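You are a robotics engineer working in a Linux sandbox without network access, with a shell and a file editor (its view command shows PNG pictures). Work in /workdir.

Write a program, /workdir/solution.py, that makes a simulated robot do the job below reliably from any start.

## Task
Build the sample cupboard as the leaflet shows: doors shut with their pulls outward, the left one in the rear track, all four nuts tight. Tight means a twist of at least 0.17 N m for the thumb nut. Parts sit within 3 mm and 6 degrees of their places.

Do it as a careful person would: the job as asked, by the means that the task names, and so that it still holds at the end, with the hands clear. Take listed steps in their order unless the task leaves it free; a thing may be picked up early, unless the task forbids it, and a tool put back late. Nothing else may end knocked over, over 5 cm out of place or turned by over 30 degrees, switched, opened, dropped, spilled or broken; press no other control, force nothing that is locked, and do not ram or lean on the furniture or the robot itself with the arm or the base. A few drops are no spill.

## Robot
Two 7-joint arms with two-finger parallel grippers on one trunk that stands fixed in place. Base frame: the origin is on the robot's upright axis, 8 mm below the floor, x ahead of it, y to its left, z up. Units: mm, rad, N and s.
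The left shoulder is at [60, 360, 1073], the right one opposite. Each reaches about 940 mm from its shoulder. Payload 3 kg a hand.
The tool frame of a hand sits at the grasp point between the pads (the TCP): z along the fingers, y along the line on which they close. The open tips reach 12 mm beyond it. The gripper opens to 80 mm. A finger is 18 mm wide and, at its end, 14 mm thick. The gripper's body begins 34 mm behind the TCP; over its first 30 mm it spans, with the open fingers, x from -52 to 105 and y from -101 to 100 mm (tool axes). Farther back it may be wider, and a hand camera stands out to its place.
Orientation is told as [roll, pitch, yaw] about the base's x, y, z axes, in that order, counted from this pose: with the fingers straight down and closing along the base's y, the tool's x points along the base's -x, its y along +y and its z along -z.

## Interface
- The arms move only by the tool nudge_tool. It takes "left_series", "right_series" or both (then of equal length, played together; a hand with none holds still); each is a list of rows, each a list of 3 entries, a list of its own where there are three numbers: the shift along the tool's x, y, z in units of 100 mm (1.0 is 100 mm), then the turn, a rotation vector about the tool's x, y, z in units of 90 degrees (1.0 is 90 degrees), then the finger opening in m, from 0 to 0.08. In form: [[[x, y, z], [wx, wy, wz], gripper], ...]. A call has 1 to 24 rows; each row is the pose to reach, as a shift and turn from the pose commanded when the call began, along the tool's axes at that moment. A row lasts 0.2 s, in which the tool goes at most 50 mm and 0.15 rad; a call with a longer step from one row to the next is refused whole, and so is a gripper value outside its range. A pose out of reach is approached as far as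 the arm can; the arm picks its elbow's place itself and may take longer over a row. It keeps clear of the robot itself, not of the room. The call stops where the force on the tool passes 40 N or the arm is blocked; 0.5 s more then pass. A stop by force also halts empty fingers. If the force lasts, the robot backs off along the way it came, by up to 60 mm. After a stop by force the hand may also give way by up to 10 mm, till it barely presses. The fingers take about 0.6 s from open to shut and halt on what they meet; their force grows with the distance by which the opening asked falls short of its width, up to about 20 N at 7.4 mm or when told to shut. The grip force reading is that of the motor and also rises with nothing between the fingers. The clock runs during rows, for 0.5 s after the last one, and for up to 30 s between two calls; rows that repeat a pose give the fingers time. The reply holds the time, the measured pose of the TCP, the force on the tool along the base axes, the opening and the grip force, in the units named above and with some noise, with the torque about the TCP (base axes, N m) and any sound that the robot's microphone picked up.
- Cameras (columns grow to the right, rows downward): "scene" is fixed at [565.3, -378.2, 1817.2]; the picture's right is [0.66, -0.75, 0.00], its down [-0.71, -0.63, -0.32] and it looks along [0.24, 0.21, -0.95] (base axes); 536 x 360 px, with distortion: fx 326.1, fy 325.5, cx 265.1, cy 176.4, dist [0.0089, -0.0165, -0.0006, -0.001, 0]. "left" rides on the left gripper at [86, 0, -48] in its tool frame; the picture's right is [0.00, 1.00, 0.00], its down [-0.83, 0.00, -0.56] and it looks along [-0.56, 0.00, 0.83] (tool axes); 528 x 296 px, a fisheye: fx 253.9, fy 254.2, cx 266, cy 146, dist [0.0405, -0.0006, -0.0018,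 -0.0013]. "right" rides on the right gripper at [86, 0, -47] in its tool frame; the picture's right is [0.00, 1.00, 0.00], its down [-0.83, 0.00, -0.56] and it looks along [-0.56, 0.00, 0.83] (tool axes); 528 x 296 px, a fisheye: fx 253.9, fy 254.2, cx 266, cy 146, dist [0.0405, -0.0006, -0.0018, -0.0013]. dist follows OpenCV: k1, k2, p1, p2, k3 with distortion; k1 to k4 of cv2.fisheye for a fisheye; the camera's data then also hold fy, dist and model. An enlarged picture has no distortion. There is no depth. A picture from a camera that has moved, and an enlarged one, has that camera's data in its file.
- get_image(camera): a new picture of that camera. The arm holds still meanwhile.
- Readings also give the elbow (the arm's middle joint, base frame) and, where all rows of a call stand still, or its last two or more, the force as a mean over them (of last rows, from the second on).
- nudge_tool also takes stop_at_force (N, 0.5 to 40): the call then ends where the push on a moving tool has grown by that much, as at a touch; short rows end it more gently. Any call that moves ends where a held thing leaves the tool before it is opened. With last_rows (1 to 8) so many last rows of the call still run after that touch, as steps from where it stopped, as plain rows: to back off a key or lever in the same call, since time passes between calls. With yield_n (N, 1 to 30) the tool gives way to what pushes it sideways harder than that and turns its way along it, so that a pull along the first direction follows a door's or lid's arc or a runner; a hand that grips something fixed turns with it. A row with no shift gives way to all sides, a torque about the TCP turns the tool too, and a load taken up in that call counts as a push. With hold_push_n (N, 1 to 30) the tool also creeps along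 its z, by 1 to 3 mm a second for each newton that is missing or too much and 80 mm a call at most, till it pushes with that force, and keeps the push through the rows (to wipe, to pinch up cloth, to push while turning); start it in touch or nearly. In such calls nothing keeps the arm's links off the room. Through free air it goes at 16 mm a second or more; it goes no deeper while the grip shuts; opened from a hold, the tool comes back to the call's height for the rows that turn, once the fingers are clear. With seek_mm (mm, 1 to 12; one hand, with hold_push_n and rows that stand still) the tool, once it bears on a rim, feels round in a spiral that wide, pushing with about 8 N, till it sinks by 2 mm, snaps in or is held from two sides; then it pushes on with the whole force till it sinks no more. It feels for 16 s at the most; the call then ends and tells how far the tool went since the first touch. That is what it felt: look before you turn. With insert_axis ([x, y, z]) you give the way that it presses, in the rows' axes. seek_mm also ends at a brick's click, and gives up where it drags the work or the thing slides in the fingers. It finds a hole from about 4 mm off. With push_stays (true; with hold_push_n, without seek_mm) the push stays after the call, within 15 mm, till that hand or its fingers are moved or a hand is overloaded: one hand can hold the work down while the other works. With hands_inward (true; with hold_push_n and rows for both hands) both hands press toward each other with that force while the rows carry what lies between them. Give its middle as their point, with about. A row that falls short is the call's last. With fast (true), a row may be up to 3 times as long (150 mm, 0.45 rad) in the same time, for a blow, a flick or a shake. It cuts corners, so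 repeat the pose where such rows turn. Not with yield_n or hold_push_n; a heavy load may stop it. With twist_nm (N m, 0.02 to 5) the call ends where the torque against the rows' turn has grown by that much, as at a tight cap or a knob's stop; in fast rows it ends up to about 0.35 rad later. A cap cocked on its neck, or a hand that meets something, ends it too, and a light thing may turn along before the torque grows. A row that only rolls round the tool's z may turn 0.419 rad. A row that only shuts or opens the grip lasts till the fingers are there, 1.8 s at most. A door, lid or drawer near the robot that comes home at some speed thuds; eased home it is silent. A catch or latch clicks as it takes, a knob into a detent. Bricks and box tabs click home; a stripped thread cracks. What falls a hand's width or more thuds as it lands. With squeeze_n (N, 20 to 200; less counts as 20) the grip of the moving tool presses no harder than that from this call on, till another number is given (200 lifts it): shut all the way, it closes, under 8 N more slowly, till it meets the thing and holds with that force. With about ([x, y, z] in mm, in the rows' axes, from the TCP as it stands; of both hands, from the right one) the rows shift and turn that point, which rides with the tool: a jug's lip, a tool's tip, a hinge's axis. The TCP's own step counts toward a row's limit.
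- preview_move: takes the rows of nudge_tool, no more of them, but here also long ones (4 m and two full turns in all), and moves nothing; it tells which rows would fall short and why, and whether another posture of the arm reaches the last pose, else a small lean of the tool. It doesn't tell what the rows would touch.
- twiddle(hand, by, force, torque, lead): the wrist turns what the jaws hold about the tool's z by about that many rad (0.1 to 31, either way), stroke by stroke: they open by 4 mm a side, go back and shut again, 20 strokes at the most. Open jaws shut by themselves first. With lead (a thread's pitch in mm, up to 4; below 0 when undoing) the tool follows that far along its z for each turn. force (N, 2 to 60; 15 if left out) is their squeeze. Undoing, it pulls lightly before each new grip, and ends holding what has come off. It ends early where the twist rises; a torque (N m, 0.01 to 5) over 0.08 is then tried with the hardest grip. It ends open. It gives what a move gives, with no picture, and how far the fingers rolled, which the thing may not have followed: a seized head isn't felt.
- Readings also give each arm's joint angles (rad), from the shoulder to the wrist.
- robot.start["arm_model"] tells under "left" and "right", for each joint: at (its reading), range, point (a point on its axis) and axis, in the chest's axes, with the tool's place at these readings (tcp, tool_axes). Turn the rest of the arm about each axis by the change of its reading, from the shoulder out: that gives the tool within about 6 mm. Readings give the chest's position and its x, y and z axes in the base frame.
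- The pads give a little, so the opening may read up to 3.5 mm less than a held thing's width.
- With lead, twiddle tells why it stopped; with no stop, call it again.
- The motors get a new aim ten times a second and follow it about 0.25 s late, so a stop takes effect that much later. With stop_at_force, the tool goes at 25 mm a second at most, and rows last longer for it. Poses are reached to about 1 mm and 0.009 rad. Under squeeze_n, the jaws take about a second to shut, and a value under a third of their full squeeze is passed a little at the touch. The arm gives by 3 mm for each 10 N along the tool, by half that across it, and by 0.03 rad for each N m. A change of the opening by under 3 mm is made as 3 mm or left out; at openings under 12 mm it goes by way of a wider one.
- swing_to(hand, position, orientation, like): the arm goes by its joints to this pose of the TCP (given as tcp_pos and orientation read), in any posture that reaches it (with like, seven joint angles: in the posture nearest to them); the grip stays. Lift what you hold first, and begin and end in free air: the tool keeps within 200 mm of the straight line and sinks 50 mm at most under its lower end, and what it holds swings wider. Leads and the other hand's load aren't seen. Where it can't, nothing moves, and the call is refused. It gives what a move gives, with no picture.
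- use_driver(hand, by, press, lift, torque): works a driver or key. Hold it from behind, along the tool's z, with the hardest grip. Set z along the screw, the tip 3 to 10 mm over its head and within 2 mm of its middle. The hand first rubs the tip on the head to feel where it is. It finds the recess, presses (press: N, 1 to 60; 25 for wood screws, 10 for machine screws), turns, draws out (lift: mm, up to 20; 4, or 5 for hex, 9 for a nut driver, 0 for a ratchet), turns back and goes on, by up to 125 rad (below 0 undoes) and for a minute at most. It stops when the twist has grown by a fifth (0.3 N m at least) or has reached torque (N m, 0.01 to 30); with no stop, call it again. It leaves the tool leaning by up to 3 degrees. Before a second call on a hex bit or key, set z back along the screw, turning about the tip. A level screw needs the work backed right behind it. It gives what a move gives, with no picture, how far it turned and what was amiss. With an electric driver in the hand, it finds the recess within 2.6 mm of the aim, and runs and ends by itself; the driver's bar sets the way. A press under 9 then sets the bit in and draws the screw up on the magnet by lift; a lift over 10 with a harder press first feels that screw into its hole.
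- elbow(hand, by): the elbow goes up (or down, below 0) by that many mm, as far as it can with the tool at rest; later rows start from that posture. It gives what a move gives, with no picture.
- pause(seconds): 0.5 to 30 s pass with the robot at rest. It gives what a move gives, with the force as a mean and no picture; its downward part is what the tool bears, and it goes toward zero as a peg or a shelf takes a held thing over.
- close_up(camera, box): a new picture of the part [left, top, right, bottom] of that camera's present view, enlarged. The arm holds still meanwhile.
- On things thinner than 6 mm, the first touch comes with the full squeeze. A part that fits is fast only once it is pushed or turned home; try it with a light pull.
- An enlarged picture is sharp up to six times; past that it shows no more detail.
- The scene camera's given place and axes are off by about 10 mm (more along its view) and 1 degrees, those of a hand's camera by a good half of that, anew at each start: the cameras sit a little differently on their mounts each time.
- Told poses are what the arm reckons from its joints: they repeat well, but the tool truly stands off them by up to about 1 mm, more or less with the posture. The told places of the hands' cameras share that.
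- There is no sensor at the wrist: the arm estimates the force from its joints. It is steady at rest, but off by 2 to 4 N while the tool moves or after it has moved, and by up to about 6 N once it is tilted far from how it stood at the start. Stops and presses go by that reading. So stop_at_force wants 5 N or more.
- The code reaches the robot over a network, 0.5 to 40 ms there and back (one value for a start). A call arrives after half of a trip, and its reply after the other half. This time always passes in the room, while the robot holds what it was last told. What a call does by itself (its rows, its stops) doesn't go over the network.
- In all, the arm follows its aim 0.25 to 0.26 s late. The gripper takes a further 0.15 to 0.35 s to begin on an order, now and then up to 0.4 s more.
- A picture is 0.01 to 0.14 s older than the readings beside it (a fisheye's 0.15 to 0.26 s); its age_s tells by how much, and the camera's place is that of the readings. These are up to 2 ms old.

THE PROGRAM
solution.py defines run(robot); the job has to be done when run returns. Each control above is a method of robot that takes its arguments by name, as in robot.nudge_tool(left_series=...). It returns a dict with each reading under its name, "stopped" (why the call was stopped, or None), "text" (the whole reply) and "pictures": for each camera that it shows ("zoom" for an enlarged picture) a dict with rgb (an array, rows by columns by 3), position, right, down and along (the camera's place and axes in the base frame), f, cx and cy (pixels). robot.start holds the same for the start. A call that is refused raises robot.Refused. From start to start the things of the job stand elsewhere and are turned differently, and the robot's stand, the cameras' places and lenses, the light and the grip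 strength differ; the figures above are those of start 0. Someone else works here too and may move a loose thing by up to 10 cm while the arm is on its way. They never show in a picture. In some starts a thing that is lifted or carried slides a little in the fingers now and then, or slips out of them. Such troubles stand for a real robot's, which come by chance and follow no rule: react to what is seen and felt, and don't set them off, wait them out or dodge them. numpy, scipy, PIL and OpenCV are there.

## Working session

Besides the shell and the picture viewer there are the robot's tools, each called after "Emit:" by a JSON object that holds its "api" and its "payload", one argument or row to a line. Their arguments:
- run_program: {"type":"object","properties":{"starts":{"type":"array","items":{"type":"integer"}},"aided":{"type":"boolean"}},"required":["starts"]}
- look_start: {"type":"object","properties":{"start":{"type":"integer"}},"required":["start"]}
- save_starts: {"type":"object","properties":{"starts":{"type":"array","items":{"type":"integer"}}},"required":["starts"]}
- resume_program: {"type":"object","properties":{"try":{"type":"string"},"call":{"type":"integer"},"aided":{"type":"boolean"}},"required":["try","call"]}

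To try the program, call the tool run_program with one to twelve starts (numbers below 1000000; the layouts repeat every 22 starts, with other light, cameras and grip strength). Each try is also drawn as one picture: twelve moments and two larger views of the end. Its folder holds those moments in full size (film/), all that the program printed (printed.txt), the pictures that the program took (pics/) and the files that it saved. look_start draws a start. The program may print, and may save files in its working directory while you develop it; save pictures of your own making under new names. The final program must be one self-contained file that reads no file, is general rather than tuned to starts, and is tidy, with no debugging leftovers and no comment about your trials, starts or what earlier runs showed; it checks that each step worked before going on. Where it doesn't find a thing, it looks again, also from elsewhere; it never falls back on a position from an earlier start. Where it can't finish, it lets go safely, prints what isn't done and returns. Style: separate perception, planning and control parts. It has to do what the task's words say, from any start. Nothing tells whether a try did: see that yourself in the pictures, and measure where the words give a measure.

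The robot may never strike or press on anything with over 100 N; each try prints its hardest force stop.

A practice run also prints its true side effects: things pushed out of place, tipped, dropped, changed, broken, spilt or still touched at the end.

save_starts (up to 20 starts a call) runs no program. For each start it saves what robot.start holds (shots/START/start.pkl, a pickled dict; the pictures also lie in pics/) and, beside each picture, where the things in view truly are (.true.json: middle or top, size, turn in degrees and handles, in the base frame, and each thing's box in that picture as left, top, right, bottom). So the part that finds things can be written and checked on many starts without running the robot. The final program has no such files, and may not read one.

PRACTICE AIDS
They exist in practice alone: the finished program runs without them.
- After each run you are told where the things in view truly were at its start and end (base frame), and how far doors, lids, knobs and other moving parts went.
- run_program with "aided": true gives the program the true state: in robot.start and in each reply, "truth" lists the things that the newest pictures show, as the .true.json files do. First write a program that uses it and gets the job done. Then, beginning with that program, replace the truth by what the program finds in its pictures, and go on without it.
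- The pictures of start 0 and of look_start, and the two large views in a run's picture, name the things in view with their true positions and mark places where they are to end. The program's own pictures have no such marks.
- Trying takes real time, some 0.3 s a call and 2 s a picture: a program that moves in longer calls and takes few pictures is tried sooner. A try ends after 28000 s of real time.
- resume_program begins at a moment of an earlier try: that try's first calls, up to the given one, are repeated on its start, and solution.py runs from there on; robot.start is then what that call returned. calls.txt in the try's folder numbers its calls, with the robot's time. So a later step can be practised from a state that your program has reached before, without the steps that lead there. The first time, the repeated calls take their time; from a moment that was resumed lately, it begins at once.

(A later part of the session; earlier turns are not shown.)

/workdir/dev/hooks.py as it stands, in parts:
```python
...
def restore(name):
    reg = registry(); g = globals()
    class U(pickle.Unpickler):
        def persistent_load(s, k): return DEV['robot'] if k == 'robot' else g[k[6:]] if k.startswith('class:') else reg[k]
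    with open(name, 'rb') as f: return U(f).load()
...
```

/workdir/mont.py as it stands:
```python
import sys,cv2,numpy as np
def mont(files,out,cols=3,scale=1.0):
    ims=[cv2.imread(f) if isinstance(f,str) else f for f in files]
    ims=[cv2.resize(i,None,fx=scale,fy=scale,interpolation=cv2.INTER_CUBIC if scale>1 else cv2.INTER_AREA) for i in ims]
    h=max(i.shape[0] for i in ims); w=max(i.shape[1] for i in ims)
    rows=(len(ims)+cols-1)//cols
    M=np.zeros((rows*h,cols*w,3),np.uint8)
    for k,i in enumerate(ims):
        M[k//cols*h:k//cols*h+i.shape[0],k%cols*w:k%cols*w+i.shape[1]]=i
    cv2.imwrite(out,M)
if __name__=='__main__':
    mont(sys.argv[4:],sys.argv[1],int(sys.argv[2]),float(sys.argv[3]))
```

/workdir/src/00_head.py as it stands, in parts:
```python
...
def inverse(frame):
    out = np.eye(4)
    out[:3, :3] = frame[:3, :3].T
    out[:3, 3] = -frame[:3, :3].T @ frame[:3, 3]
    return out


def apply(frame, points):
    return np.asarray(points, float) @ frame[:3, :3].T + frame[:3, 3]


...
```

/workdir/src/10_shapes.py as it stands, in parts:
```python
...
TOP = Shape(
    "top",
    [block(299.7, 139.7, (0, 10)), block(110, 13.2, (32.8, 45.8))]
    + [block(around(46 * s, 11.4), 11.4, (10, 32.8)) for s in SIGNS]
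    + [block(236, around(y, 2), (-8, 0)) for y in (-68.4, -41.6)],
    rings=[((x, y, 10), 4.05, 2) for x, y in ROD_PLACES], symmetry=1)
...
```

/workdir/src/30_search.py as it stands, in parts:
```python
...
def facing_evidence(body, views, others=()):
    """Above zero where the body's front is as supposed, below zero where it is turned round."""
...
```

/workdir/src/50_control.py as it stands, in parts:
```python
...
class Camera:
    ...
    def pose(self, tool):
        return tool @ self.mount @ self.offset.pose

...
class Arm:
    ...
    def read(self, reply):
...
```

```bash
cd /workdir && cat src/50_control.py src/52_mover.py src/54_survey.py
```

```text
# ======================================================================
# Control
# ======================================================================

ROW_LENGTH, ROW_ANGLE, ROWS_A_CALL = 45.0, 0.142, 20
WIDE_OPEN = 80.0
SURROUNDINGS = 55.0 * np.vstack([np.eye(3), -np.eye(3)])    # a view shows at least so much round its target


class Camera:
    """A hand's fisheye camera."""

    def __init__(self, picture, tool):
        self.mount = inverse(tool) @ camera_pose(picture)
        self.offset = Offset(np.eye(4))
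        self.focal = picture["f"]
        self.centre = np.array([picture["cx"], picture["cy"]])
        self.distortion = np.r_[np.array(picture["dist"])[3::-1], 1.0]
        self.size = np.array(np.shape(picture["rgb"])[1::-1])

    def pose(self, tool):
        return tool @ self.mount @ self.offset.pose

    def pixels(self, tool, points):
        local = apply(inverse(self.pose(tool)), points)
        angle = np.minimum(1.4, np.arctan2(np.linalg.norm(local[:, :2], axis=1), local[:, 2]))
        radius = self.focal * angle * np.polyval(self.distortion, angle ** 2)
        return self.centre + radius[:, None] * unit(local[:, :2])

    def would_see(self, tool, points, bodies):
        """Which points would be in the picture, with none of the bodies before them."""
        pixels = self.pixels(tool, points)
        seen = ((pixels > 4) & (pixels < self.size - 4)).all(1)
        return unhidden(points, seen, self.pose(tool)[:3, 3], [*hand_bodies(tool, WIDE_OPEN)[:2], *bodies], -0.3)


class Link:
    """The robot's two arms; every reply updates the readings of both."""

    def __init__(self, robot):
        self.robot = robot
        self.arms = [Arm(self, side, robot.start) for side in SIDES]

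    def other(self, arm):
        return without(self.arms, arm)[0]

    def call(self, control, **arguments):
        try:
            reply = getattr(self.robot, control)(**arguments)
        except self.robot.Refused as refusal:
            raise Trouble(f"the robot refused {control}: {refusal}") from refusal
        for arm in self.arms:
            arm.read(reply)
        return reply


class Arm:
    """One arm: its readings, the pose last commanded, its camera and what it holds."""

    def __init__(self, link, side, start):
        self.link, self.side = link, side
        self.sign = 1 if side == "left" else -1
        self.part = self.hold = self.origin = None
        self.read(start)
        self.aim, self.opening = self.tool, min(self.gap, WIDE_OPEN)
        self.at_rest = True
        model = start["arm_model"][side]
        self.shoulder = start["chest position"] + np.array(model["point"][0]) @ np.array(start["chest axes"])
        self.roll_range = np.sort(np.sign(np.dot(model["axis"][-1], model["tool_axes"][2])) * np.array(model["range"][-1]))
        self.camera = Camera(start["pictures"][side], self.tool)
        self.homes = [self.before_shoulder(250, inward, 110) for inward in (80, -30, -150)]

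    def before_shoulder(self, ahead, inward, up):
        """The pose with the fingers down at this offset from the shoulder."""
        return pose(self.shoulder + (ahead, -self.sign * inward, up)) @ FINGERS_DOWN

    def read(self, reply):
        if f"{self.side}_tcp_pos" in reply:
            turn = Rotation.from_euler("xyz", reply[f"{self.side}_orientation"]).as_rotvec()
            self.stands_at(pose(reply[f"{self.side}_tcp_pos"], turn) @ FINGERS_DOWN)
            self.force = np.array(reply[f"{self.side}_contact_force"])
            self.moment = np.array(reply[f"{self.side}_moment"])
            self.elbow = np.array(reply[f"{self.side}_elbow"])
            self.gap = max(0.0, reply[f"{self.side}_finger_gap"])

    def stands_at(self, tool):
        self.tool = tool
        if self.part:
            self.part.pose = tool @ self.hold

    @property
    def load(self):
        """What the hand holds, in the tool's frame."""
        return Body(self.part.shape, self.hold) if self.part else None

    def bodies(self, tool=None):
        """The arm and its load, as they stand or as they would with the tool elsewhere."""
        tool = self.tool if tool is None else tool
        return Posture(self, tool).bodies(self.gap) + ([Body(self.part.shape, tool @ self.hold)] if self.part else [])

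    def follow(self, frames, **limits):
        """Leads the tool through the poses, one a row; tells whether it got to the end."""
        for first in range(0, len(frames), ROWS_A_CALL):
            batch = frames[first:first + ROWS_A_CALL]
            steps = [step_between(self.aim, frame) for frame in batch]
            rows = [[(step[:3] / 100).tolist(), (step[3:] / (np.pi / 2)).tolist(), self.opening / 1000] for step in steps]
            reply = self.link.call("nudge_tool", **{f"{self.side}_series": rows}, **limits)
            arrived = not reply["stopped"] and not any("out of reach" in key for key in reply)
            self.aim, self.at_rest = batch[-1] if arrived else self.tool, False
            if self.part and self.gap < HANDLING[self.part.shape].thickness / 2:
                part, self.part = self.part, None
                dbg("SLIP", ps(part.pose), ps(self.origin), reply["stopped"])  #DBG
                part.pose = self.origin
                raise Missing(part, "slipped out of the fingers")
            if not arrived:
                return False
        return True

    def move(self, goal, row=ROW_LENGTH, **limits):
        return self.follow(between(self.aim, goal, row, ROW_ANGLE), **limits)

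    def travel(self, frames):
        """Follows a route of close poses, as fast as rows allow but gently at both ends."""
        rows = [self.aim]
        for k, (frame, following) in enumerate(zip(frames, frames[1:])):
            length, angle = distance(rows[-1], following)
            if length > ROW_LENGTH or angle > ROW_ANGLE or k in (0, len(frames) - 2):
                rows.append(frame)
        return self.follow(rows[1:] + frames[-1:])

    def raise_elbow(self):
        """Brings an elbow that has drifted sideways back up to where the plans expect it."""
        planned = Posture(self, self.tool).elbow
        if np.linalg.norm(self.elbow - planned) > 55:
            before = self.elbow - planned  #DBG
            self.link.call("elbow", hand=self.side, by=max(0.0, planned[2] - self.elbow[2]) + 5)
            dbg("  elbow", self.side, before, self.elbow - planned, step_between(self.aim, self.tool) * K6)  #DBG

    def set_fingers(self, opening):
        """Opens or shuts the fingers and waits till they have stopped."""
        self.opening = opening
        self.follow([self.aim] * 3)
        for _ in range(4):
            before = self.gap
            if abs(self.gap - opening) < 3:
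                return
            self.follow([self.aim])
            if abs(self.gap - before) < 0.5:
                return

    def rest(self):
        if not self.at_rest:
            self.link.call("pause", seconds=0.7)
            for arm in self.link.arms:
                arm.at_rest = True

    def _close_up(self, box):
        for arm in self.link.arms:
            arm.rest()
        picture = self.link.call("close_up", camera=self.side, box=np.ravel(box).tolist())["pictures"]["zoom"]
        self.stands_at(camera_pose(picture) @ inverse(self.camera.mount))
        return picture

    def exact_tool(self):
        """The tool's pose as told with a picture, which is steadier than the readings."""
        self._close_up([self.camera.centre - 20, self.camera.centre + 20])
        return self.tool

    def look(self, *targets, offset=None):
        """An enlarged view of each set of points that lies before the camera."""
        views = []
        for points in targets:
            pixels = self.camera.pixels(self.tool, np.vstack([points, np.mean(points, axis=0) + SURROUNDINGS]))
            box = np.clip([pixels.min(0) - 4, pixels.max(0) + 4], 0, self.camera.size)
            if (box[1] - box[0]).min() >= 8:
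                picture = self._close_up(box)
                arms = hand_bodies(self.tool, self.gap)[:2] + self.link.other(self).bodies()[:6]
                views.append(View(picture, offset or self.camera.offset, arms))
        return views


class Mover:
    """Takes the arms about the scene on free ways."""

    def __init__(self, link, scene):
        self.link, self.scene = link, scene

    def space(self, arm, others_tools=(None,), arm_gap=ARM_GAP):
        """Where the arm can go while the other one stands as it does, or at any of these poses."""
        other = self.link.other(arm)
        return Space(arm, without(self.scene.obstacles, arm.part, other.part), arm.opening or arm.gap, arm.load,
                     [body for tool in others_tools for body in other.bodies(tool)], arm_gap)

    def alone(self, arm):
        return self.space(arm, ()).admitting(arm.aim)

    def try_to_go(self, arm, goal):
        """Goes there if there is a free way, and tells whether there was."""
        route = self.space(arm).admitting(arm.aim).route(arm.aim, goal)
        if route and not arm.travel(route):
            raise Trouble(f"the {arm.side} arm was stopped on its way")
        if route and Posture(arm, goal).stretch > 480:
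            arm.raise_elbow()
        return route is not None

    def go(self, arm, *goals):
        """Goes to the first of the goals that it has a way to; the other arm makes way if need be."""
        other = self.link.other(arm)
        for home in [None, *other.homes]:
            if (home is None or self.try_to_go(other, home)) and any(self.try_to_go(arm, goal) for goal in goals):
                return
        raise Trouble(f"the {arm.side} arm has no free way")

    def park(self, arm):
        self.go(arm, *arm.homes)

    def make_way(self, arm, tools):
        """Takes the other arm back, as far as it takes to be well clear of this one at all these poses."""
        other, bodies = self.link.other(arm), [body for tool in tools for body in arm.bodies(tool)]
        self.go(other, *sorted(other.homes, key=lambda home: -clearance(bodies, other.bodies(home), 3 * ARM_GAP)))

    def go_over(self, arm, tool, least, then=()):
        """Goes to at least so high over a pose, with the other arm clear of it and of the poses after."""
        above = self.alone(arm).clear_above(tool, least)
        if above is None:
            raise Trouble(f"the {arm.side} hand has no room to come down")
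        self.make_way(arm, [tool, above, *then])
        self.go(arm, above)

    def rise(self, arm, least=0.0):
        """Goes straight up till the arm can travel."""
        above = self.alone(arm).clear_above(arm.aim, least)
        if above is None or not arm.move(above, 15):
            raise Trouble(f"the {arm.side} hand can't rise")


# ======================================================================
# Looking round
# ======================================================================

USUAL_TABLE = 745.0
OVERLOOKS = ((340, 120, 130), (440, 160, 110), (280, 80, 170))      # ahead of, inside and above the shoulder
# Where the base is seen from to calibrate a camera: bearing, distance, height and the hand's turn.
CALIBRATION_STANDS = ((0.0, 200, 330, (0, 0, 0)), (0.3, 130, 270, (0, 0, 0.5)), (0.0, 230, 260, (0, -0.45, 0)),
                      (-0.5, 150, 280, (0, 0, -0.4)), (-0.7, 110, 330, (0.4, 0, 0)), (-1.5, 120, 300, (0, 0, 0)),
                      (-0.3, 260, 300, (0, -0.2, 0.4)), (0.3, 280, 340, (0, -0.2, -0.3)))


def overlook(arm, table):
    """Views of the table before a hand, tile by tile, and a last one of what stands behind."""
    x, y = arm.tool[:2, 3]
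    tiles = [(around(x + ahead, 340), around(y + arm.sign * aside, 330), (table, table + 60))
             for ahead in (100, 420) for aside in (-220, 80, 380)]
    return arm.look(*[list(itertools.product(*tile)) for tile in [*tiles, ((600, 1200), span(800), (table, table + 150))]])


def first_look(link):
    """Looks over the table, from elsewhere too, till the base is seen: the scene and each hand's views."""
    for spot in OVERLOOKS:
        for arm in sorted(link.arms, key=lambda arm: arm.sign * arm.tool[1, 3]):
            goal = arm.before_shoulder(*spot)
            if not (arm.move(raised(arm.aim, max(0.0, goal[2, 3] - arm.aim[2, 3] - 80))) and arm.move(goal)):
                raise Trouble(f"the {arm.side} arm was stopped on its way up")
        looks = [overlook(arm, USUAL_TABLE) for arm in link.arms]
        for views in looks:
            base = find_base(views[:-1], USUAL_TABLE)
            if base:
                return Scene(base), looks
    raise Trouble("the cupboard's base is nowhere to be seen")


class Scout:
    """Takes the cameras where they are needed and keeps the scene up to date."""

    def __init__(self, mover):
        self.mover, self.link, self.scene = mover, mover.link, mover.scene

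    def calibrate(self, arm):
        """Finds how the hand's camera sits on its mount, from views of the base and of the fingers."""
        base, offset = self.scene.base, arm.camera.offset
        self.mover.park(self.link.other(arm))
        ahead = np.arctan2(*(base.middle - arm.shoulder)[1::-1])
        views = []
        for bearing, reach, height, turn in CALIBRATION_STANDS:
            tool = (at(*base.pose[:3, 3], yaw=ahead + arm.sign * bearing)
                    @ pose((-reach, 0, height), np.array(turn) * (arm.sign, 1, arm.sign)) @ FINGERS_DOWN)
            if len(views) < 6 and self.mover.try_to_go(arm, tool):
                views += arm.look(base.corners)
        finger_view, = arm.look(apply(arm.tool, list(itertools.product((-9, 12), span(arm.gap + 52), (-8, 22)))))
        finger_view.arms = []
        marks = Body(finger_marks(round(arm.gap)), arm.tool)
        for _ in range(3):
            score = reconcile([(base, views), (marks, [finger_view])],
                              {base: (8, 8, 8, 0.002, 0.002, 0.05), offset: (8, 8, 8, 0.015, 0.015, 0.015)})
            dbg("calibrated", arm.side, len(views), round(score, 2), ps(base.pose), step_between(at(), offset.pose) * K6)  #DBG
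            if score > SEEN:
                base.pose = upright(base.pose)
                return base.pose[2, 3]
        raise Trouble(f"the {arm.side} camera could not be calibrated")

    def survey(self, looks):
        """Calibrates the cameras and finds the kit, beginning with the views that showed the base."""
        self.scene.table = np.mean([self.calibrate(arm) for arm in self.link.arms])
        for spot in [*OVERLOOKS[1:], OVERLOOKS[0], None]:
            if take_stock(self.scene, [view for views in looks for view in views[:-1]], [views[-1] for views in looks]):
                return
            looks = spot and self.look_round(spot)
        raise Trouble("not all parts of the kit are to be seen")

    def look_round(self, spot):
        looks = []
        for arm in self.link.arms:
            self.mover.park(arm)
        for arm in self.link.arms:
            self.mover.try_to_go(arm, arm.before_shoulder(*spot))
            looks.append(overlook(arm, self.scene.table))
        return looks

    def visit(self, space, probes, count):
        """Takes a hand to so many stations that show the probes from different sides; yields at each."""
        arm, been = space.arm, []
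        stations = plan_stations(space, probes, self.scene.things + self.link.other(arm).bodies()[:6])
        while stations and len(been) < count:
            station = max(stations, key=lambda s: s.worth_beside(been or stations) if count > 1 else s.worth)
            stations.remove(station)
            arm.opening = WIDE_OPEN
            if self.mover.try_to_go(arm, station.tool):
                dbg("  station", arm.side, round(np.degrees(station.bearing)), round(1e3 * station.worth, 1), len(stations))  #DBG
                been.append(station)
                yield

    def check_facing(self, arm, part):
        """Makes sure which way round a loose part stands."""
        self.mover.park(self.link.other(arm))
        telltales = [Body(TELLTALES[part.shape], part.pose @ turn) for turn in (at(), HALF_TURN)]
        evidence = 0.0
        for _ in self.visit(self.mover.space(arm), [probes_on(*telltales)], 2):
            views = arm.look(part.corners)
            self.measure(part, views)
            evidence += facing_evidence(part, views, self.scene.things)
            dbg("  facing", part.shape.name, round(evidence), ps(part.pose))  #DBG
            keep("facing", views=views, part=part, scene=self.scene)  #DBG
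            if abs(evidence) > 15:
                break
        if evidence < 0:
            part.pose = part.pose @ HALF_TURN

    def measure(self, part, views):
        """Measures a resting part where it was last seen."""
        fit = locate(part, views, (3, 3, 0.7, 0.04 if part.shape in PANELS else 0.006, 0.006, 0.03), self.scene.things)
        dbg("  measured", part.shape.name, round(fit.score, 2), step_between(part.pose, fit.pose) * K6)  #DBG
        keep("measure", views=views, part=part, scene=self.scene)  #DBG
        if fit.score < SEEN:
            raise Missing(part)
        self.scene.note(part, fit.pose)

    def searching_looks(self, part):
        """Views of the table round a part's last place, then of all of it."""
        region = np.array([(*(part.middle[:2] + shift), self.scene.table + 20)
                           for shift in itertools.product(range(-150, 151, 50), repeat=2)])
        for arm in sorted(self.link.arms, key=lambda arm: np.linalg.norm(arm.shoulder - part.middle)):
            self.mover.park(self.link.other(arm))
            for _ in self.visit(self.mover.space(arm), [region], 2):
                yield arm.look(np.vstack([region, region + part.shape.height * UP]))
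        for spot in OVERLOOKS:
            yield [view for views in self.look_round(spot) for view in views[:-1]]

    def search(self, part):
        if not any(find_again(self.scene, part, views) for views in self.searching_looks(part)):
            raise Trouble(f"the {part.shape.name} is nowhere to be seen")

    def sight(self, worker, seat, tools):
        """The other hand measures the held part against the cupboard, clear of the worker at these poses."""
        watcher, part, scene = self.link.other(worker), worker.part, self.scene
        rods = apply(scene.base.pose, [(x + 4 * s, y + 4 * s, ROD_TIP - down)
                                       for x, y in ROD_PLACES for s in SIGNS for down in (0, 8, 16)])
        apart = np.linalg.norm((rods - part.middle)[:, :2], axis=1)
        rods = rods[apart < apart.min() + 40]
        space = self.mover.space(watcher, [None, *tools], ARM_GAP + 15)
        views, offsets = [], []
        for _ in self.visit(space, [probes_on(part), probes_on(scene.base), rods], 2):
            offsets.append(Offset(watcher.camera.offset.pose))
            views += watcher.look(scene.base.corners, np.vstack([part.corners, part.corners - 50 * UP]),
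                                  offset=offsets[-1])
        tool = worker.exact_tool()
        keep("sight", views=views, part=part, scene=scene, tool=tool, seat=seat, offsets=offsets)  #DBG
        measure_held(scene, part, tool, [scene.fitted[post] for post in seat.posts], views, offsets)
        dbg("  held", step_between(worker.hold, inverse(tool) @ part.pose) * K6)  #DBG
        worker.hold = inverse(tool) @ part.pose
        dbg("  facing", part.shape in TELLTALES and round(facing_evidence(part, views, scene.things)))  #DBG
```

```bash
cd /workdir && cat src/56_fitter.py src/60_job.py dev/hooks.py build.py dev/rehearse.py
```

```text
# ======================================================================
# Handling the parts
# ======================================================================

TOUCH = 6.0             # the push that counts as a touch
DRAG = 12.0             # the push that a part may need to slide
TIGHT = 0.3             # the twist given to the nuts
PITCH = 1.0
SEARCH = [(0, 0)] + [(radius * np.sin(angle), radius * np.cos(angle))
                     for radius in (0.8, 1.5) for angle in np.pi / 4 * np.array([0, 4, 2, 6, 1, 5, 3, 7])]


class Fitter:
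    """Takes parts up, sets them down and puts them into their seats."""

    def __init__(self, scout):
        self.scout, self.mover, self.link, self.scene = scout, scout.mover, scout.link, scout.scene

    def grasp(self, transfer):
        arm, part, handling = transfer.arm, transfer.part, HANDLING[transfer.part.shape]
        dbg("take", part.shape.name, arm.side, round(transfer.cost, 2), ps(transfer.pick @ FINGERS_DOWN))  #DBG
        arm.opening = handling.opening
        self.mover.go_over(arm, part.pose @ transfer.pick, LOOKOUT, [raised(transfer.goal @ transfer.grasp, 150)])
        self.scout.measure(part, arm.look(part.corners))
        pick = part.pose @ transfer.pick
        if not (arm.move(raised(pick, 45), 15) and arm.move(pick, 5, stop_at_force=DRAG)):
            raise Trouble(f"the fingers met something over the {part.shape.name}")
        arm.set_fingers(0)
        dbg("  gripped", arm.gap, arm.force)  #DBG
        if not -4 < arm.gap - handling.thickness < 5:
            raise Missing(part, "isn't between the fingers")
        arm.part, arm.hold, arm.origin = part, inverse(transfer.grasp), part.pose

    def straighten(self, arm, lean):
        """Takes the lean out of a hand that holds a far panel, which draws the rack a little nearer."""
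        angle = np.clip(lean, *span(2 * RACK_PLAY / WRIST_TO_TCP))
        if abs(angle) > 0.01:
            goal = arm.aim @ at(z=-WRIST_TO_TCP) @ pose(turn=(angle, 0, 0)) @ at(z=WRIST_TO_TCP)
            goal = raised(goal, (arm.aim - goal)[2, 3])
            self.scene.note(arm.part, placed(arm.part.pose, (goal @ arm.hold)[:3, 3]))
            arm.move(goal, 4, stop_at_force=2 * DRAG)

    def take(self, transfer):
        arm, lift = transfer.arm, HANDLING[transfer.part.shape].lift
        self.grasp(transfer)
        if transfer.part.shape is not SHELF:
            self.straighten(arm, step_between(transfer.pick, transfer.grasp)[3])
        if not arm.move(raised(arm.aim, lift), 5, stop_at_force=2 * DRAG):
            raise Trouble(f"the {arm.part.shape.name} doesn't come free")
        dbg("  lifted", arm.gap, arm.force)  #DBG
        self.mover.rise(arm)

    def let_go(self, arm, place):
        """Leaves the held part at that pose."""
        part, arm.part = arm.part, None
        part.pose = place
        arm.set_fingers(HANDLING[part.shape].thickness + 14)
        self.mover.rise(arm, 30)

    def set_down(self, arm, place):
        self.mover.go_over(arm, place @ inverse(arm.hold), 12)
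        arm.move(raised(place, 8) @ inverse(arm.hold), 15)
        arm.move(raised(arm.aim, -9.5), 1.5, stop_at_force=TOUCH)
        self.let_go(arm, place)

    def draw_base(self, transfer):
        arm = transfer.arm
        self.grasp(transfer)
        arm.follow(between(arm.aim, raised(transfer.goal @ transfer.grasp, 1), 5, 0.02), stop_at_force=2 * DRAG)
        base = upright(arm.part.pose)
        self.let_go(arm, raised(base, self.scene.table - base[2, 3]))

    def present(self, transfer, seat):
        """Brings the held part over its seat and measures it there; gives the pose in which it goes down."""
        arm = transfer.arm
        self.mover.go(arm, raised(transfer.goal, seat.hover + 4) @ inverse(arm.hold))
        return self.take_aim(arm, seat)

    def take_aim(self, arm, seat):
        def nearest():
            place = self.scene.place_of(seat) @ at(seat.slide)
            if not seat.shape.symmetry:
                return place @ at(yaw=yaw_of(inverse(place) @ arm.part.pose))
            return min((place @ at(yaw=yaw) for yaw in even_turns(seat.shape.symmetry)),
                       key=lambda turned: distance(turned, arm.part.pose)[1])

        self.scout.sight(arm, seat, [raised(nearest(), height) @ inverse(arm.hold) for height in (0, seat.hover / 2)])
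        return nearest()

    def align(self, arm, goal):
        """Brings the held part's foot to a pose, as near as the arm's steps allow."""
        if not arm.move(goal @ inverse(arm.hold), 5, stop_at_force=DRAG):
            raise Trouble(f"the {arm.part.shape.name} met something on its way down")
        for attempt in range(4):
            lag = (arm.exact_tool() - arm.aim)[:2, 3]
            miss = (goal - arm.part.pose)[:2, 3]
            dbg("  align", miss, lag)  #DBG
            if np.linalg.norm(miss) < 0.55 or attempt == 3:
                break
            arm.move(at(*(miss + lag.clip(-0.2, 0.2))) @ arm.aim)
        dbg("  aligned", step_between(goal, arm.part.pose) * K6, arm.force)  #DBG

    def enter(self, arm, place, mouth):
        """Feels the part's foot into a close fit that begins mouth mm over its place."""
        for shift in SEARCH:
            self.align(arm, raised(place @ at(*shift), mouth + 3))
            start, rest = arm.aim, arm.force
            free = arm.move(raised(start, -9), 1.0, stop_at_force=TOUCH)
            height = (arm.part.pose - place)[2, 3] - mouth
            dbg("  enter", np.round(shift, 1), free, round(height, 1), arm.force - rest, arm.moment)  #DBG
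            if height < -2.5:
                return
            arm.move(start, 3)
        raise Trouble(f"the {arm.part.shape.name} doesn't go in")

    def sink(self, arm, place, drop):
        """Lowers the part along its guides till it stands, or is drop mm over its place."""
        def height():
            return (arm.part.pose - place)[2, 3] - drop

        arm.move(raised(arm.aim, (0 if drop else 2.5) - height()), 4, stop_at_force=DRAG)
        dbg("  sunk", round(height(), 1), arm.force, arm.moment)  #DBG
        if not drop:
            arm.move(raised(arm.aim, -4.5), 1.0, stop_at_force=TOUCH)
        dbg("  seated", round(height(), 1), arm.force, arm.moment)  #DBG
        if height() > 2:
            raise Trouble(f"the {arm.part.shape.name} jams")

    def insert(self, transfer, seat):
        arm, part = transfer.arm, transfer.part
        self.take(transfer)
        place = self.present(transfer, seat)
        if part.shape is POST:
            self.enter(arm, place, ROD_TIP - FLOOR)
        arm.move(placed(place, np.r_[place[:2, 3], arm.part.pose[2, 3]]) @ inverse(arm.hold), 5)
        if part.shape is NUT:
            self.screw_on(arm, place, seat.depth)
        else:
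            self.enter(arm, place, seat.depth)
            self.sink(arm, place, seat.drop)
        if seat.slide:
            place = place @ at(-seat.slide)
            arm.move(raised(arm.aim, 2.5))
            arm.move(at(*(place - arm.part.pose)[:2, 3]) @ arm.aim, 1.0, stop_at_force=TOUCH)
        self.let_go(arm, place)
        self.scene.loose.remove(part)
        self.scene.fitted[seat] = part

    def screw_on(self, arm, place, depth):
        self.align(arm, raised(place, depth + 3))
        arm.move(raised(arm.aim, -7.5), 1.0, stop_at_force=TOUCH)
        dbg("  touched", (arm.part.pose - place)[:3, 3], arm.force)  #DBG
        self.mover.make_way(arm, [spun(arm.tool, yaw) for yaw in even_turns(8)])
        for _ in range(8):
            reply = self.link.call("twiddle", hand=arm.side, by=31, lead=PITCH, torque=TIGHT)
            dbg("  twiddle", (arm.part.pose - place)[:3, 3], arm.force, arm.gap, reply["stopped"], extra(reply))  #DBG
            arm.aim = arm.tool
            if reply["stopped"]:
                break


# ======================================================================
# The job
# ======================================================================

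ATTEMPTS = 3


class Job:
    """Builds the cupboard in the leaflet's order."""

    def __init__(self, link, scene):
        self.link, self.scene, self.arms = link, scene, link.arms
        self.mover = Mover(link, scene)
        self.scout = Scout(self.mover)
        self.fitter = Fitter(self.scout)

    def put_aside(self, part, seats, workplace):
        """Moves a part to where it is out of the way and can be taken in its turn; tells whether there was room."""
        transfer = plan_parking(self.arms, part, seats, workplace, self.scene)
        if transfer:
            dbg("aside", ps(part.pose), ps(transfer.goal))  #DBG
            self.fitter.take(transfer)
            self.fitter.set_down(transfer.arm, transfer.goal)
        return bool(transfer)

    def make_room(self):
        """Draws the bare base to where both arms reach it, away from the shelf."""
        scene, movable = self.scene, self.scene.spare(NUT)
        workplace = plan_workplace(self.arms, scene, movable)
        while nuts := [nut for nut in movable if is_in_the_way(nut, scene.base, workplace)]:
            movable.remove(nuts[0])
            if not self.put_aside(nuts[0], NUT_SEATS, workplace):
                workplace = plan_workplace(self.arms, scene, movable)
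        dbg("workplace", ps(scene.base.pose), ps(workplace))  #DBG
        transfer = plan_dragging(self.arms, scene, workplace)
        if transfer and distance(scene.base.pose, workplace)[0] > 10:
            self.fitter.draw_base(transfer)
        shelves, base = scene.spare(SHELF), scene.base.pose
        if not plan_fittings(self.arms, [SHELF_SEAT], shelves, base, obstacles_at(SHELF_SEAT, base, scene))[SHELF_SEAT]:
            self.put_aside(shelves[0], [SHELF_SEAT], base)

    def plan(self, seats, parts):
        """The seat that is hardest to fill, and the transfer to it; if need be, a part is set nearer first."""
        scene = self.scene
        for part in [None, *parts]:
            if part is None or self.put_aside(part, seats, scene.base.pose):
                plans = plan_fittings(self.arms, seats, parts, scene.base.pose, scene.obstacles)
                if any(plans.values()):
                    return max((plan for plan in plans.items() if plan[1]), key=lambda plan: plan[1].cost)
        raise Trouble(f"no arm can bring the {seats[0].name} to its place")

    def fit_one(self, seats):
        seat, transfer = self.plan(seats, self.scene.spare(seats[0].shape))
        dbg("==", seat.name)  #DBG
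        if seat.shape is TOP:
            self.scout.check_facing(transfer.arm, transfer.part)
            seat, transfer = self.plan(seats, [transfer.part])
        self.fitter.insert(transfer, seat)

    def persist(self, step, *arguments):
        """Does a step; after trouble it gets the hands clear, looks for what is missing and tries again."""
        for attempt in range(ATTEMPTS):
            try:
                return step(*arguments)
            except Trouble as trouble:
                dbg("TROUBLE", trouble, where(trouble))  #DBG
                if attempt == ATTEMPTS - 1 or any(arm.part for arm in self.arms):
                    raise
                for arm in self.arms:
                    arm.set_fingers(max(arm.opening, arm.gap + 14 * (arm.opening == 0)))
                    self.mover.rise(arm)
                if isinstance(trouble, Missing):
                    self.scout.search(trouble.part)

    def build(self):
        for step in STEPS:
            while seats := without(step, *self.scene.fitted):
                keep("job", job=self)  #DBG
                self.persist(self.fit_one, seats)
        for arm in self.arms:
            self.mover.park(arm)


def run(robot):
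    link = Link(robot)
    scene, looks = first_look(link)
    job = Job(link, scene)
    job.scout.survey(looks)
    keep("start", job=job)  #DBG
    job.persist(job.make_room)
    job.build()
# dev only
import sys, os, time, pickle, traceback
sys.path.insert(0, '/workdir/dev'); sys.path.insert(0, '/workdir')
from log import Logged, load
from mont import mont
cv2.setNumThreads(1)
np.set_printoptions(precision=2, suppress=True, linewidth=200)
K6 = np.array([1, 1, 1, 1e3, 1e3, 1e3])
DEV = dict(robot=None, log=None, shots=0)
def ps(T): return '(%.1f %.1f %.1f|%.3f %.3f y%.2f)' % (*T[:3, 3], *(T[:2, 2]), np.degrees(yaw_of(T)))
def dbg(*a):
    r = DEV['robot']
    if r is None:
        if DEV.get('loud'): print(*a)
        return
    print('[%d %.0fs c%.0f]' % (r.n, r.clock, time.process_time()), *a, file=DEV['log'], flush=True)
def registry():
    g = globals(); reg = {}
    for k, v in list(g.items()):
        if isinstance(v, Shape) and k.isupper(): reg['shape:' + v.name] = v
    for step in STEPS:
        for seat in step: reg['seat:' + seat.name] = seat
    return reg
def _view_state(v):
    d = {k: x for k, x in v.__dict__.items() if k not in ('edges', 'edge_distances', 'image')}
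    return d
def _view_set(v, d):
    v.__dict__.update(d); v.image = cv2.GaussianBlur(np.float32(cv2.imread(d['file'])[:, :, ::-1]), (0, 0), 0.6)
_view_init = View.__init__
def _view_new(v, picture, *a, **k):
    _view_init(v, picture, *a, **k); v.file = picture.get('file')
View.__init__, View.__getstate__, View.__setstate__ = _view_new, _view_state, _view_set
def save(name, obj):
    ids = {id(v): k for k, v in registry().items()}; g = globals()
    class P(pickle.Pickler):
        def persistent_id(s, o):
            if isinstance(o, Logged): return 'robot'
            if isinstance(o, type) and g.get(o.__name__) is o and o.__module__ == Shape.__module__: return 'class:' + o.__name__
            return ids.get(id(o))
    with open(name, 'wb') as f: P(f).dump(obj)
def restore(name):
    reg = registry(); g = globals()
    class U(pickle.Unpickler):
        def persistent_load(s, k): return DEV['robot'] if k == 'robot' else g[k[6:]] if k.startswith('class:') else reg[k]
    with open(name, 'rb') as f: return U(f).load()
def keep(tag, **things):
    if DEV['robot'] is not None: save('%s_%04d.pkl' % (tag, DEV['robot'].n), things)
def draw(view, bodies, others=(), k=1):
    im = cv2.resize(np.clip(view.image, 0, 255).astype(np.uint8)[:, :, ::-1], None, fx=k, fy=k, interpolation=cv2.INTER_CUBIC).copy()
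    for b in bodies:
        o = Outline(b, view, [c for c in [*bodies, *others] if c is not b])
        if not len(o): continue
        o.find_edges(4); s = o.matches(np.zeros(len(o)), 0.9)[1]
        for p, q in zip(o.pixels, s):
            x, y = np.round((p + .5) * k - .5).astype(int); im[y:y + 2, x:x + 2] = (0, 255, 0) if q > 0.4 else (0, 0, 255)
    return im
NAMES = {'cupboard base': BASE, 'corner post': POST, 'back panel': BACK, 'side panel': SIDE, 'sliding door': DOOR, 'divider panel': DIVIDER, 'lipped shelf': SHELF, 'cupboard top': TOP, 'thumb nut': NUT}
def check(bodies, truth):
    return [int(min([np.linalg.norm(b.middle - t['centre']) for b in bodies if b.shape is NAMES[t['name']]], default=999) + .5) for t in truth if t['name'] in NAMES]
_run = run
def run(robot):
    DEV['robot'] = Logged(robot); DEV['log'] = open('dbg.txt', 'w')
    try:
        if RESUME: DEV['robot'].n = int(RESUME[-8:-4]); resume(restore(RESUME))
        else: _run(DEV['robot'])
    except Exception:
        dbg(traceback.format_exc()); print(traceback.format_exc()[-100:])
    dbg('end')
def extra(r): return {k: v for k, v in r.items() if k not in ('text', 'pictures', 'truth', 'stopped', 'clock') and not k.startswith(('left_', 'right_', 'chest'))}
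def resume(D):
    job = D['job']
    for arm in job.arms: arm.read(DEV['robot'].start)
    mend(job)
    if 'start_' in RESUME.split('/')[-1]: job.persist(job.make_room)
    job.build()
def blockers(arm, tool, gap, obstacles, margin, load=None):
    P = Posture(arm, tool)
    if P.spare < 0: return ['posture %.0f b%.2f r%.2f' % (P.stretch, P.bend, P.spare_roll)]
    return ['%s/%s %.0f' % (b.shape.name, o.shape.name, c) for b in P.bodies(gap) + ([Body(load.shape, tool @ load.pose)] if load else []) for o in obstacles for c in [clearance([b], [o])] if c < margin]
def why(arms, part, place, obstacles, square=False, n=6):
    others = without(obstacles, part); out = []; o = HANDLING[part.shape].opening
    for T in Site(arms, part.shape, others).all_transfers(square):
        for yaw in even_turns(part.shape.symmetry or 2):
            a, b = blockers(T.arm, part.pose @ T.grasp, o, others, 2), blockers(T.arm, place @ at(yaw=yaw) @ T.grasp, o, others, 1)
            out.append((-min([9] + [-50 if x.startswith('posture') else float(x.split()[-1]) for x in a + b]), '%s %.2f %s pick %s put %s' % (T.arm.side, T.cost, ps(T.grasp @ FINGERS_DOWN), a[:3], b[:3])))
    print(len(out), 'options'); [print('  ', o[1]) for o in sorted(out)[:n]]
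def where(e): return '>'.join(f.name for f in traceback.extract_tb(e.__traceback__)[1:])
def mend(job):
    for a in job.arms: a.roll_range = np.sort(-a.sign * np.array([-3.64774, 2.07694]))
    for seat, part in job.scene.fitted.items(): part.pose[2, 3] = (job.scene.base.pose @ seat.pose)[2, 3]
"""python3 build.py [final | resume PKL]"""
import sys,glob,os
text=''.join(open(f).read() for f in sorted(glob.glob('/workdir/src/*.py')))
if sys.argv[1:2]==['final']:
    text=''.join(l for l in text.splitlines(True) if not l.rstrip().endswith('#DBG'))
else:
    text+='\n\nRESUME=%r\n'%(os.path.abspath(sys.argv[2]) if sys.argv[1:2]==['resume'] else None)+open('/workdir/dev/hooks.py').read()
compile(text,'solution.py','exec'); open('/workdir/solution.py','w').write(text); print(len(text.splitlines()),'lines')
"""kinematic rehearsal of the plan with a fake robot"""
exec(open('/workdir/dev/vis.py').read())
ROWS=[0]
def follow(s,frames,**k):
    ROWS[0]+=len(frames)+2.5
    for a,b in zip([s.aim]+list(frames),frames):
        d=distance(a,b); assert d[0]<50 and d[1]<0.15,d
        if Posture(s,b).stretch>FULL_STRETCH+3 or abs(Posture(s,a).roll-Posture(s,b).roll)>1: print('   !! posture',s.side,ps(b),Posture(s,b).stretch,Posture(s,a).roll,Posture(s,b).roll)
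    s.aim=frames[-1]; s.stands_at(s.aim); s.gap=s.opening if s.opening else TH[0]; return True
TH=[8]; Arm.follow=follow; Arm.rest=Arm.raise_elbow=lambda s:None; Arm.exact_tool=lambda s:s.tool; Arm.look=lambda s,*a,**k:[]
def meas(s,part,views): TH[0]=HANDLING[part.shape].thickness
Scout.measure=meas; measure_held=lambda *a:1; facing_evidence=lambda *a:30
Link.call=lambda s,c,**k:dict(stopped='x')
OUT=[]
def dbg(*a):
    if DEV.get('loud'): print('%.0f'%(time.time()-t),*a)
    if a[0]=='take': OUT.append('%s:%s%.1f'%(a[1].split()[0][:4],a[2][0],a[3]))
    if a[0]=='workplace': OUT.append(a[1][:13]+a[2][:13])
def chart_image(scene,ghost=()):
    im=np.full((260,480,3),255,np.uint8); k=0.3; P=lambda p:(int(240-p[1]*k),int(260-(p[0]-280)*k))
    for bodies,col in ((ghost,(200,200,200)),(scene.things+scene.room[:1],(0,0,0))):
        for b in bodies: cv2.polylines(im,[cv2.convexHull(np.array([P(p) for p in b.corners]))],True,col,1)
    for sy in (360,-360): cv2.circle(im,P((60,sy)),int(780*k),(200,200,255),1)
    return im
if __name__=='__main__':
  DEV['loud']='-v' in sys.argv
  for S in [a for a in sys.argv[1:] if a!='-v']:
    if S.isdigit(): scene,link=restore(f'/tmp/S{S}.pkl'); job=Job(link,scene)
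    else: job=restore(S)['job']; scene=job.scene
    for a in job.arms: a.homes=[a.before_shoulder(250,i,110) for i in (80,-30,-150)]
    mend(job); t=time.time(); OUT.clear(); ROWS[0]=0; ghost=[Body(b.shape,b.pose) for b in scene.things]
    try:
        try:
            if not scene.fitted: job.make_room()
        finally: cv2.imwrite('/tmp/map%s.png'%(S if S.isdigit() else ''),chart_image(scene,ghost)); OUT.append('[%.0fs]'%(time.time()-t))
        job.build()
    except Exception as e: save(f'/tmp/F{S[-3:]}.pkl',dict(job=job)); OUT.append('TROUBLE '+str(e)+' @'+'>'.join(f.name for f in traceback.extract_tb(e.__traceback__)[2:]))
    print(S,*OUT,'| %.0f s cpu, %.0f s robot'%(time.time()-t,ROWS[0]*.2),flush=True)
```

```bash
cd /workdir && ls /tmp/map1*.png /tmp/S1*.pkl /tmp/F1*.pkl | tr '\n' ' '; cat dev/all.sh dev/q7.py dev/ed.py dev/vis.py dev/log.py; python3 -c "
import cv2,numpy as np
ims=[cv2.imread('/tmp/map%d.png'%s) for s in (110,112,114,119,120,126)]
cv2.imwrite('/tmp/m.png',np.vstack([np.hstack(ims[:2]),np.hstack(ims[2:4]),np.hstack(ims[4:])]))"
```

```text
/tmp/F110.pkl /tmp/F111.pkl /tmp/F112.pkl /tmp/F113.pkl /tmp/F114.pkl /tmp/F117.pkl /tmp/F119.pkl /tmp/F120.pkl /tmp/F121.pkl /tmp/F123.pkl /tmp/F124.pkl /tmp/F125.pkl /tmp/F126.pkl /tmp/F129.pkl /tmp/S110.pkl /tmp/S111.pkl /tmp/S112.pkl /tmp/S113.pkl /tmp/S114.pkl /tmp/S115.pkl /tmp/S116.pkl /tmp/S117.pkl /tmp/S118.pkl /tmp/S119.pkl /tmp/S120.pkl /tmp/S121.pkl /tmp/S122.pkl /tmp/S123.pkl /tmp/S124.pkl /tmp/S125.pkl /tmp/S126.pkl /tmp/S127.pkl /tmp/S128.pkl /tmp/S129.pkl /tmp/S130.pkl /tmp/S131.pkl /tmp/map110.png /tmp/map111.png /tmp/map112.png /tmp/map113.png /tmp/map114.png /tmp/map115.png /tmp/map116.png /tmp/map117.png /tmp/map118.png /tmp/map119.png /tmp/map120.png /tmp/map121.png /tmp/map122.png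 /tmp/map123.png /tmp/map124.png /tmp/map125.png /tmp/map126.png /tmp/map127.png /tmp/map128.png /tmp/map129.png /tmp/map130.png /tmp/map131.png cd /workdir; timeout 560 python3 dev/rehearse.py $(seq 110 120) > /tmp/r1 2>&1 & timeout 560 python3 dev/rehearse.py $(seq 121 131) > /tmp/r2 2>&1; wait
cat /tmp/r1 /tmp/r2 | sed -E 's/[a-z]+:[lr]0\.[0-7] //g; s/thum:/n/g; s/corn:/p/g; s/\.[0-9]( |\()/ /g'; python3 mont.py /tmp/a.png 4 0.85 /tmp/map1*.png
__name__='x'
exec(open('/workdir/dev/rehearse.py').read().replace("exec(open('/workdir/dev/vis.py').read())","__name__='__main__'; exec(open('/workdir/dev/vis.py').read()); __name__='x'"))
ims=[]
for S in sys.argv[1:]:
    job=restore(f'/tmp/F{S}.pkl')['job']; scene=job.scene; arms=job.arms
    seats=without(NUT_SEATS,*scene.fitted); print(S,ps(scene.base.pose)); ims.append(chart_image(scene))
    site=Site(arms,NUT,scene.obstacles)
    for seat in seats: print('  ',seat.name,ps(scene.base.pose@seat.pose),{a.side:min([round(t.cost,1) for t in seatings(site,seat,scene.base.pose) if t.arm is a],default=None) for a in arms})
    for nut in scene.spare(NUT):
        s=Site(arms,NUT,without(scene.obstacles,nut))
        print('  ',ps(nut.pose),'room %.0f'%clearance([nut],[scene.base],200),[{a.side:min([round(t.cost,1) for t in s.taking(s.all_transfers(sq),nut) if t.arm is a],default=None) for a in arms} for sq in (True,False)])
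cv2.imwrite('/tmp/b.png',np.vstack([np.hstack(ims[:3]),np.hstack(ims[3:])]))
def sub(p,*pairs):
    p='/workdir/src/'+p; s=open(p).read()
    for a,b in zip(pairs[::2],pairs[1::2]):
        assert s.count(a)==1,(p,a,s.count(a)); s=s.replace(a,b)
    open(p,'w').write(s)
def cut(p,start,new,end=None):
    p='/workdir/src/'+p; s=open(p).read(); i=s.index(start); j=s.index(end,i+1) if end else len(s)
    open(p,'w').write(s[:i]+new+s[j:])
import os
os.environ['OMP_NUM_THREADS']=os.environ['OPENBLAS_NUM_THREADS']='1'
import glob
RESUME=None
for f in sorted(glob.glob('/workdir/src/*.py'))+['/workdir/dev/hooks.py']: exec(compile(open(f).read(),f,'exec'))
"""dev only: record every call, and load a record again"""
import pickle, glob, cv2, time, copy, os, numpy as np
class Logged:
    def __init__(s, robot):
        s._r=robot; s.Refused=robot.Refused; s.start=robot.start; s._f=open('log.pkl','wb'); s.n=0; s.clock=0; s.truth=None
        os.makedirs('v',exist_ok=True); s._put('start',{},robot.start)
    def _put(s,name,kw,r):
        if isinstance(r,dict):
            r=dict(r); r['pictures']={c:{k:v for k,v in p.items() if k!='rgb'} for c,p in r.get('pictures',{}).items()}
        pickle.dump((name,kw,r),s._f); s._f.flush()
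    def __getattr__(s,name):
        if name.startswith('_'): raise AttributeError(name)
        f=getattr(s._r,name)
        def g(**kw):
            s.n+=1
            try: r=f(**kw)
            except s.Refused as e:
                s._put(name,kw,str(e)); raise
            s.clock=r.get('clock',s.clock)
            for c,p in r.get('pictures',{}).items():
                p['file']=os.path.abspath('v/%04d_%s.png'%(s.n,c)); cv2.imwrite(p['file'],np.asarray(p['rgb'],np.uint8)[:,:,::-1])
            if r.get('truth'): s.truth=r['truth']
            s._put(name,kw,r); return r
        return g
def load(d):
    out=[]
    with open(d+'/log.pkl','rb') as f:
        while True:
            try: out.append(pickle.load(f))
            except Exception: break
    return out
```

View /tmp/m.png

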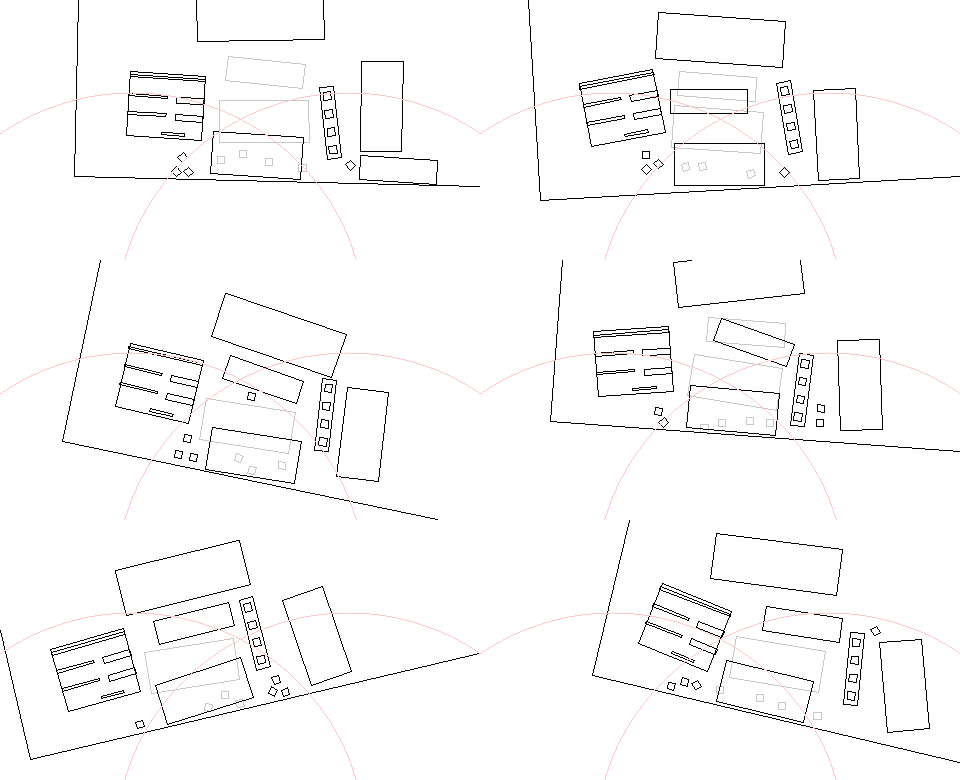

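```bash
cd /workdir && ls runs/ && ls runs/014*/*.pkl | tr '\n' ' ' && cat > /tmp/t.py <<'E'
exec(open('/workdir/dev/vis.py').read())
ims=[]
for f in sorted(glob.glob('/workdir/runs/014*/facing*.pkl'))+[g for g in sorted(glob.glob('/workdir/runs/014*/sight*.pkl')) if restore(g)['part'].shape is TOP]:
    D=restore(f)
    for v in D['views']:
        e=apply(inverse(D['part'].pose),v.pose[:3,3]); print(f[-16:],e,v.size,v.focal,facing_evidence(D['part'],[v],D['scene'].things))
        ims.append(cv2.resize(np.uint8(v.image[:,:,::-1]),(480,360)))
cv2.imwrite('/tmp/m.png',np.vstack([np.hstack(ims[:3]),np.hstack(ims[3:6])]))
E
python3 /tmp/t.py
```

```text
003_start7
004_start7
005_start7
006_start31
006_start9
007_start0
007_start1
007_start10
007_start2
007_start3
007_start4
007_start5
007_start6
007_start7
007_start8
007_start9
008_start14
008_start19
008_start21
009_start110
009_start113
009_start115
009_start118
009_start119
009_start121
009_start122
009_start126
009_start128
009_start130
010_start119
011_start115
011_start118
011_start122
011_start128
012_start122
013_start122
014_start122
015_start122
runs/014_start122/job_0462.pkl runs/014_start122/job_0494.pkl runs/014_start122/log.pkl runs/014_start122/measure_0466.pkl runs/014_start122/measure_0499.pkl runs/014_start122/measure_0518.pkl runs/014_start122/measure_0531.pkl runs/014_start122/sight_0483.pkl runs/014_start122/sight_0548.pkl Traceback (most recent call last):
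  File "/tmp/t.py", line 8, in <module>
    cv2.imwrite('/tmp/m.png',np.vstack([np.hstack(ims[:3]),np.hstack(ims[3:6])]))
                                        ~~~~~~~~~^^^^^^^^^
    return _nx.concatenate(arrs, 1, dtype=dtype, casting=casting)
           ~~~~~~~~~~~~~~~^^^^^^^^^^^^^^^^^^^^^^^^^^^^^^^^^^^^^^^
ValueError: need at least one array to concatenate
```

View /tmp/m.png

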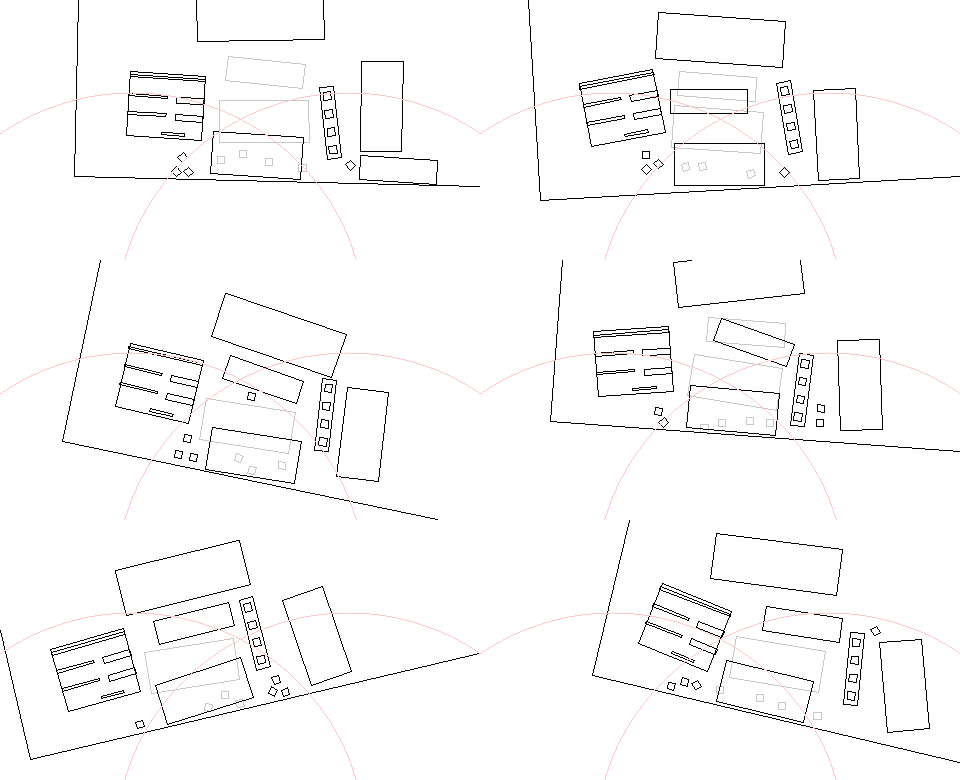

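```bash
cd /workdir && sed -i 's/014\*/015*/g' /tmp/t.py && python3 /tmp/t.py; df -h /workdir | tail -1; du -sh runs
```

```text
/facing_0584.pkl [-80.88 118.23 183.49] [528 528] 240.7 0.3022461970094412
/facing_0587.pkl [ 93.71 178.9  183.85] [528 528] 275.1 -4.783403808255444
2/sight_0607.pkl [-168.97 -285.38  204.3 ] [528 528] 473.3 0.5314668341291049
2/sight_0607.pkl [-168.97 -285.38  204.3 ] [528 528] 435.7 0.5362056653810124
2/sight_0607.pkl [-262.68   78.42  172.53] [528 528] 460.7 -4.177786225125993
2/sight_0607.pkl [-262.68   78.42  172.53] [528 528] 430.9 -4.340873605937663
/dev/vda        252G  2.4G   79G   3% /
915M	runs
```

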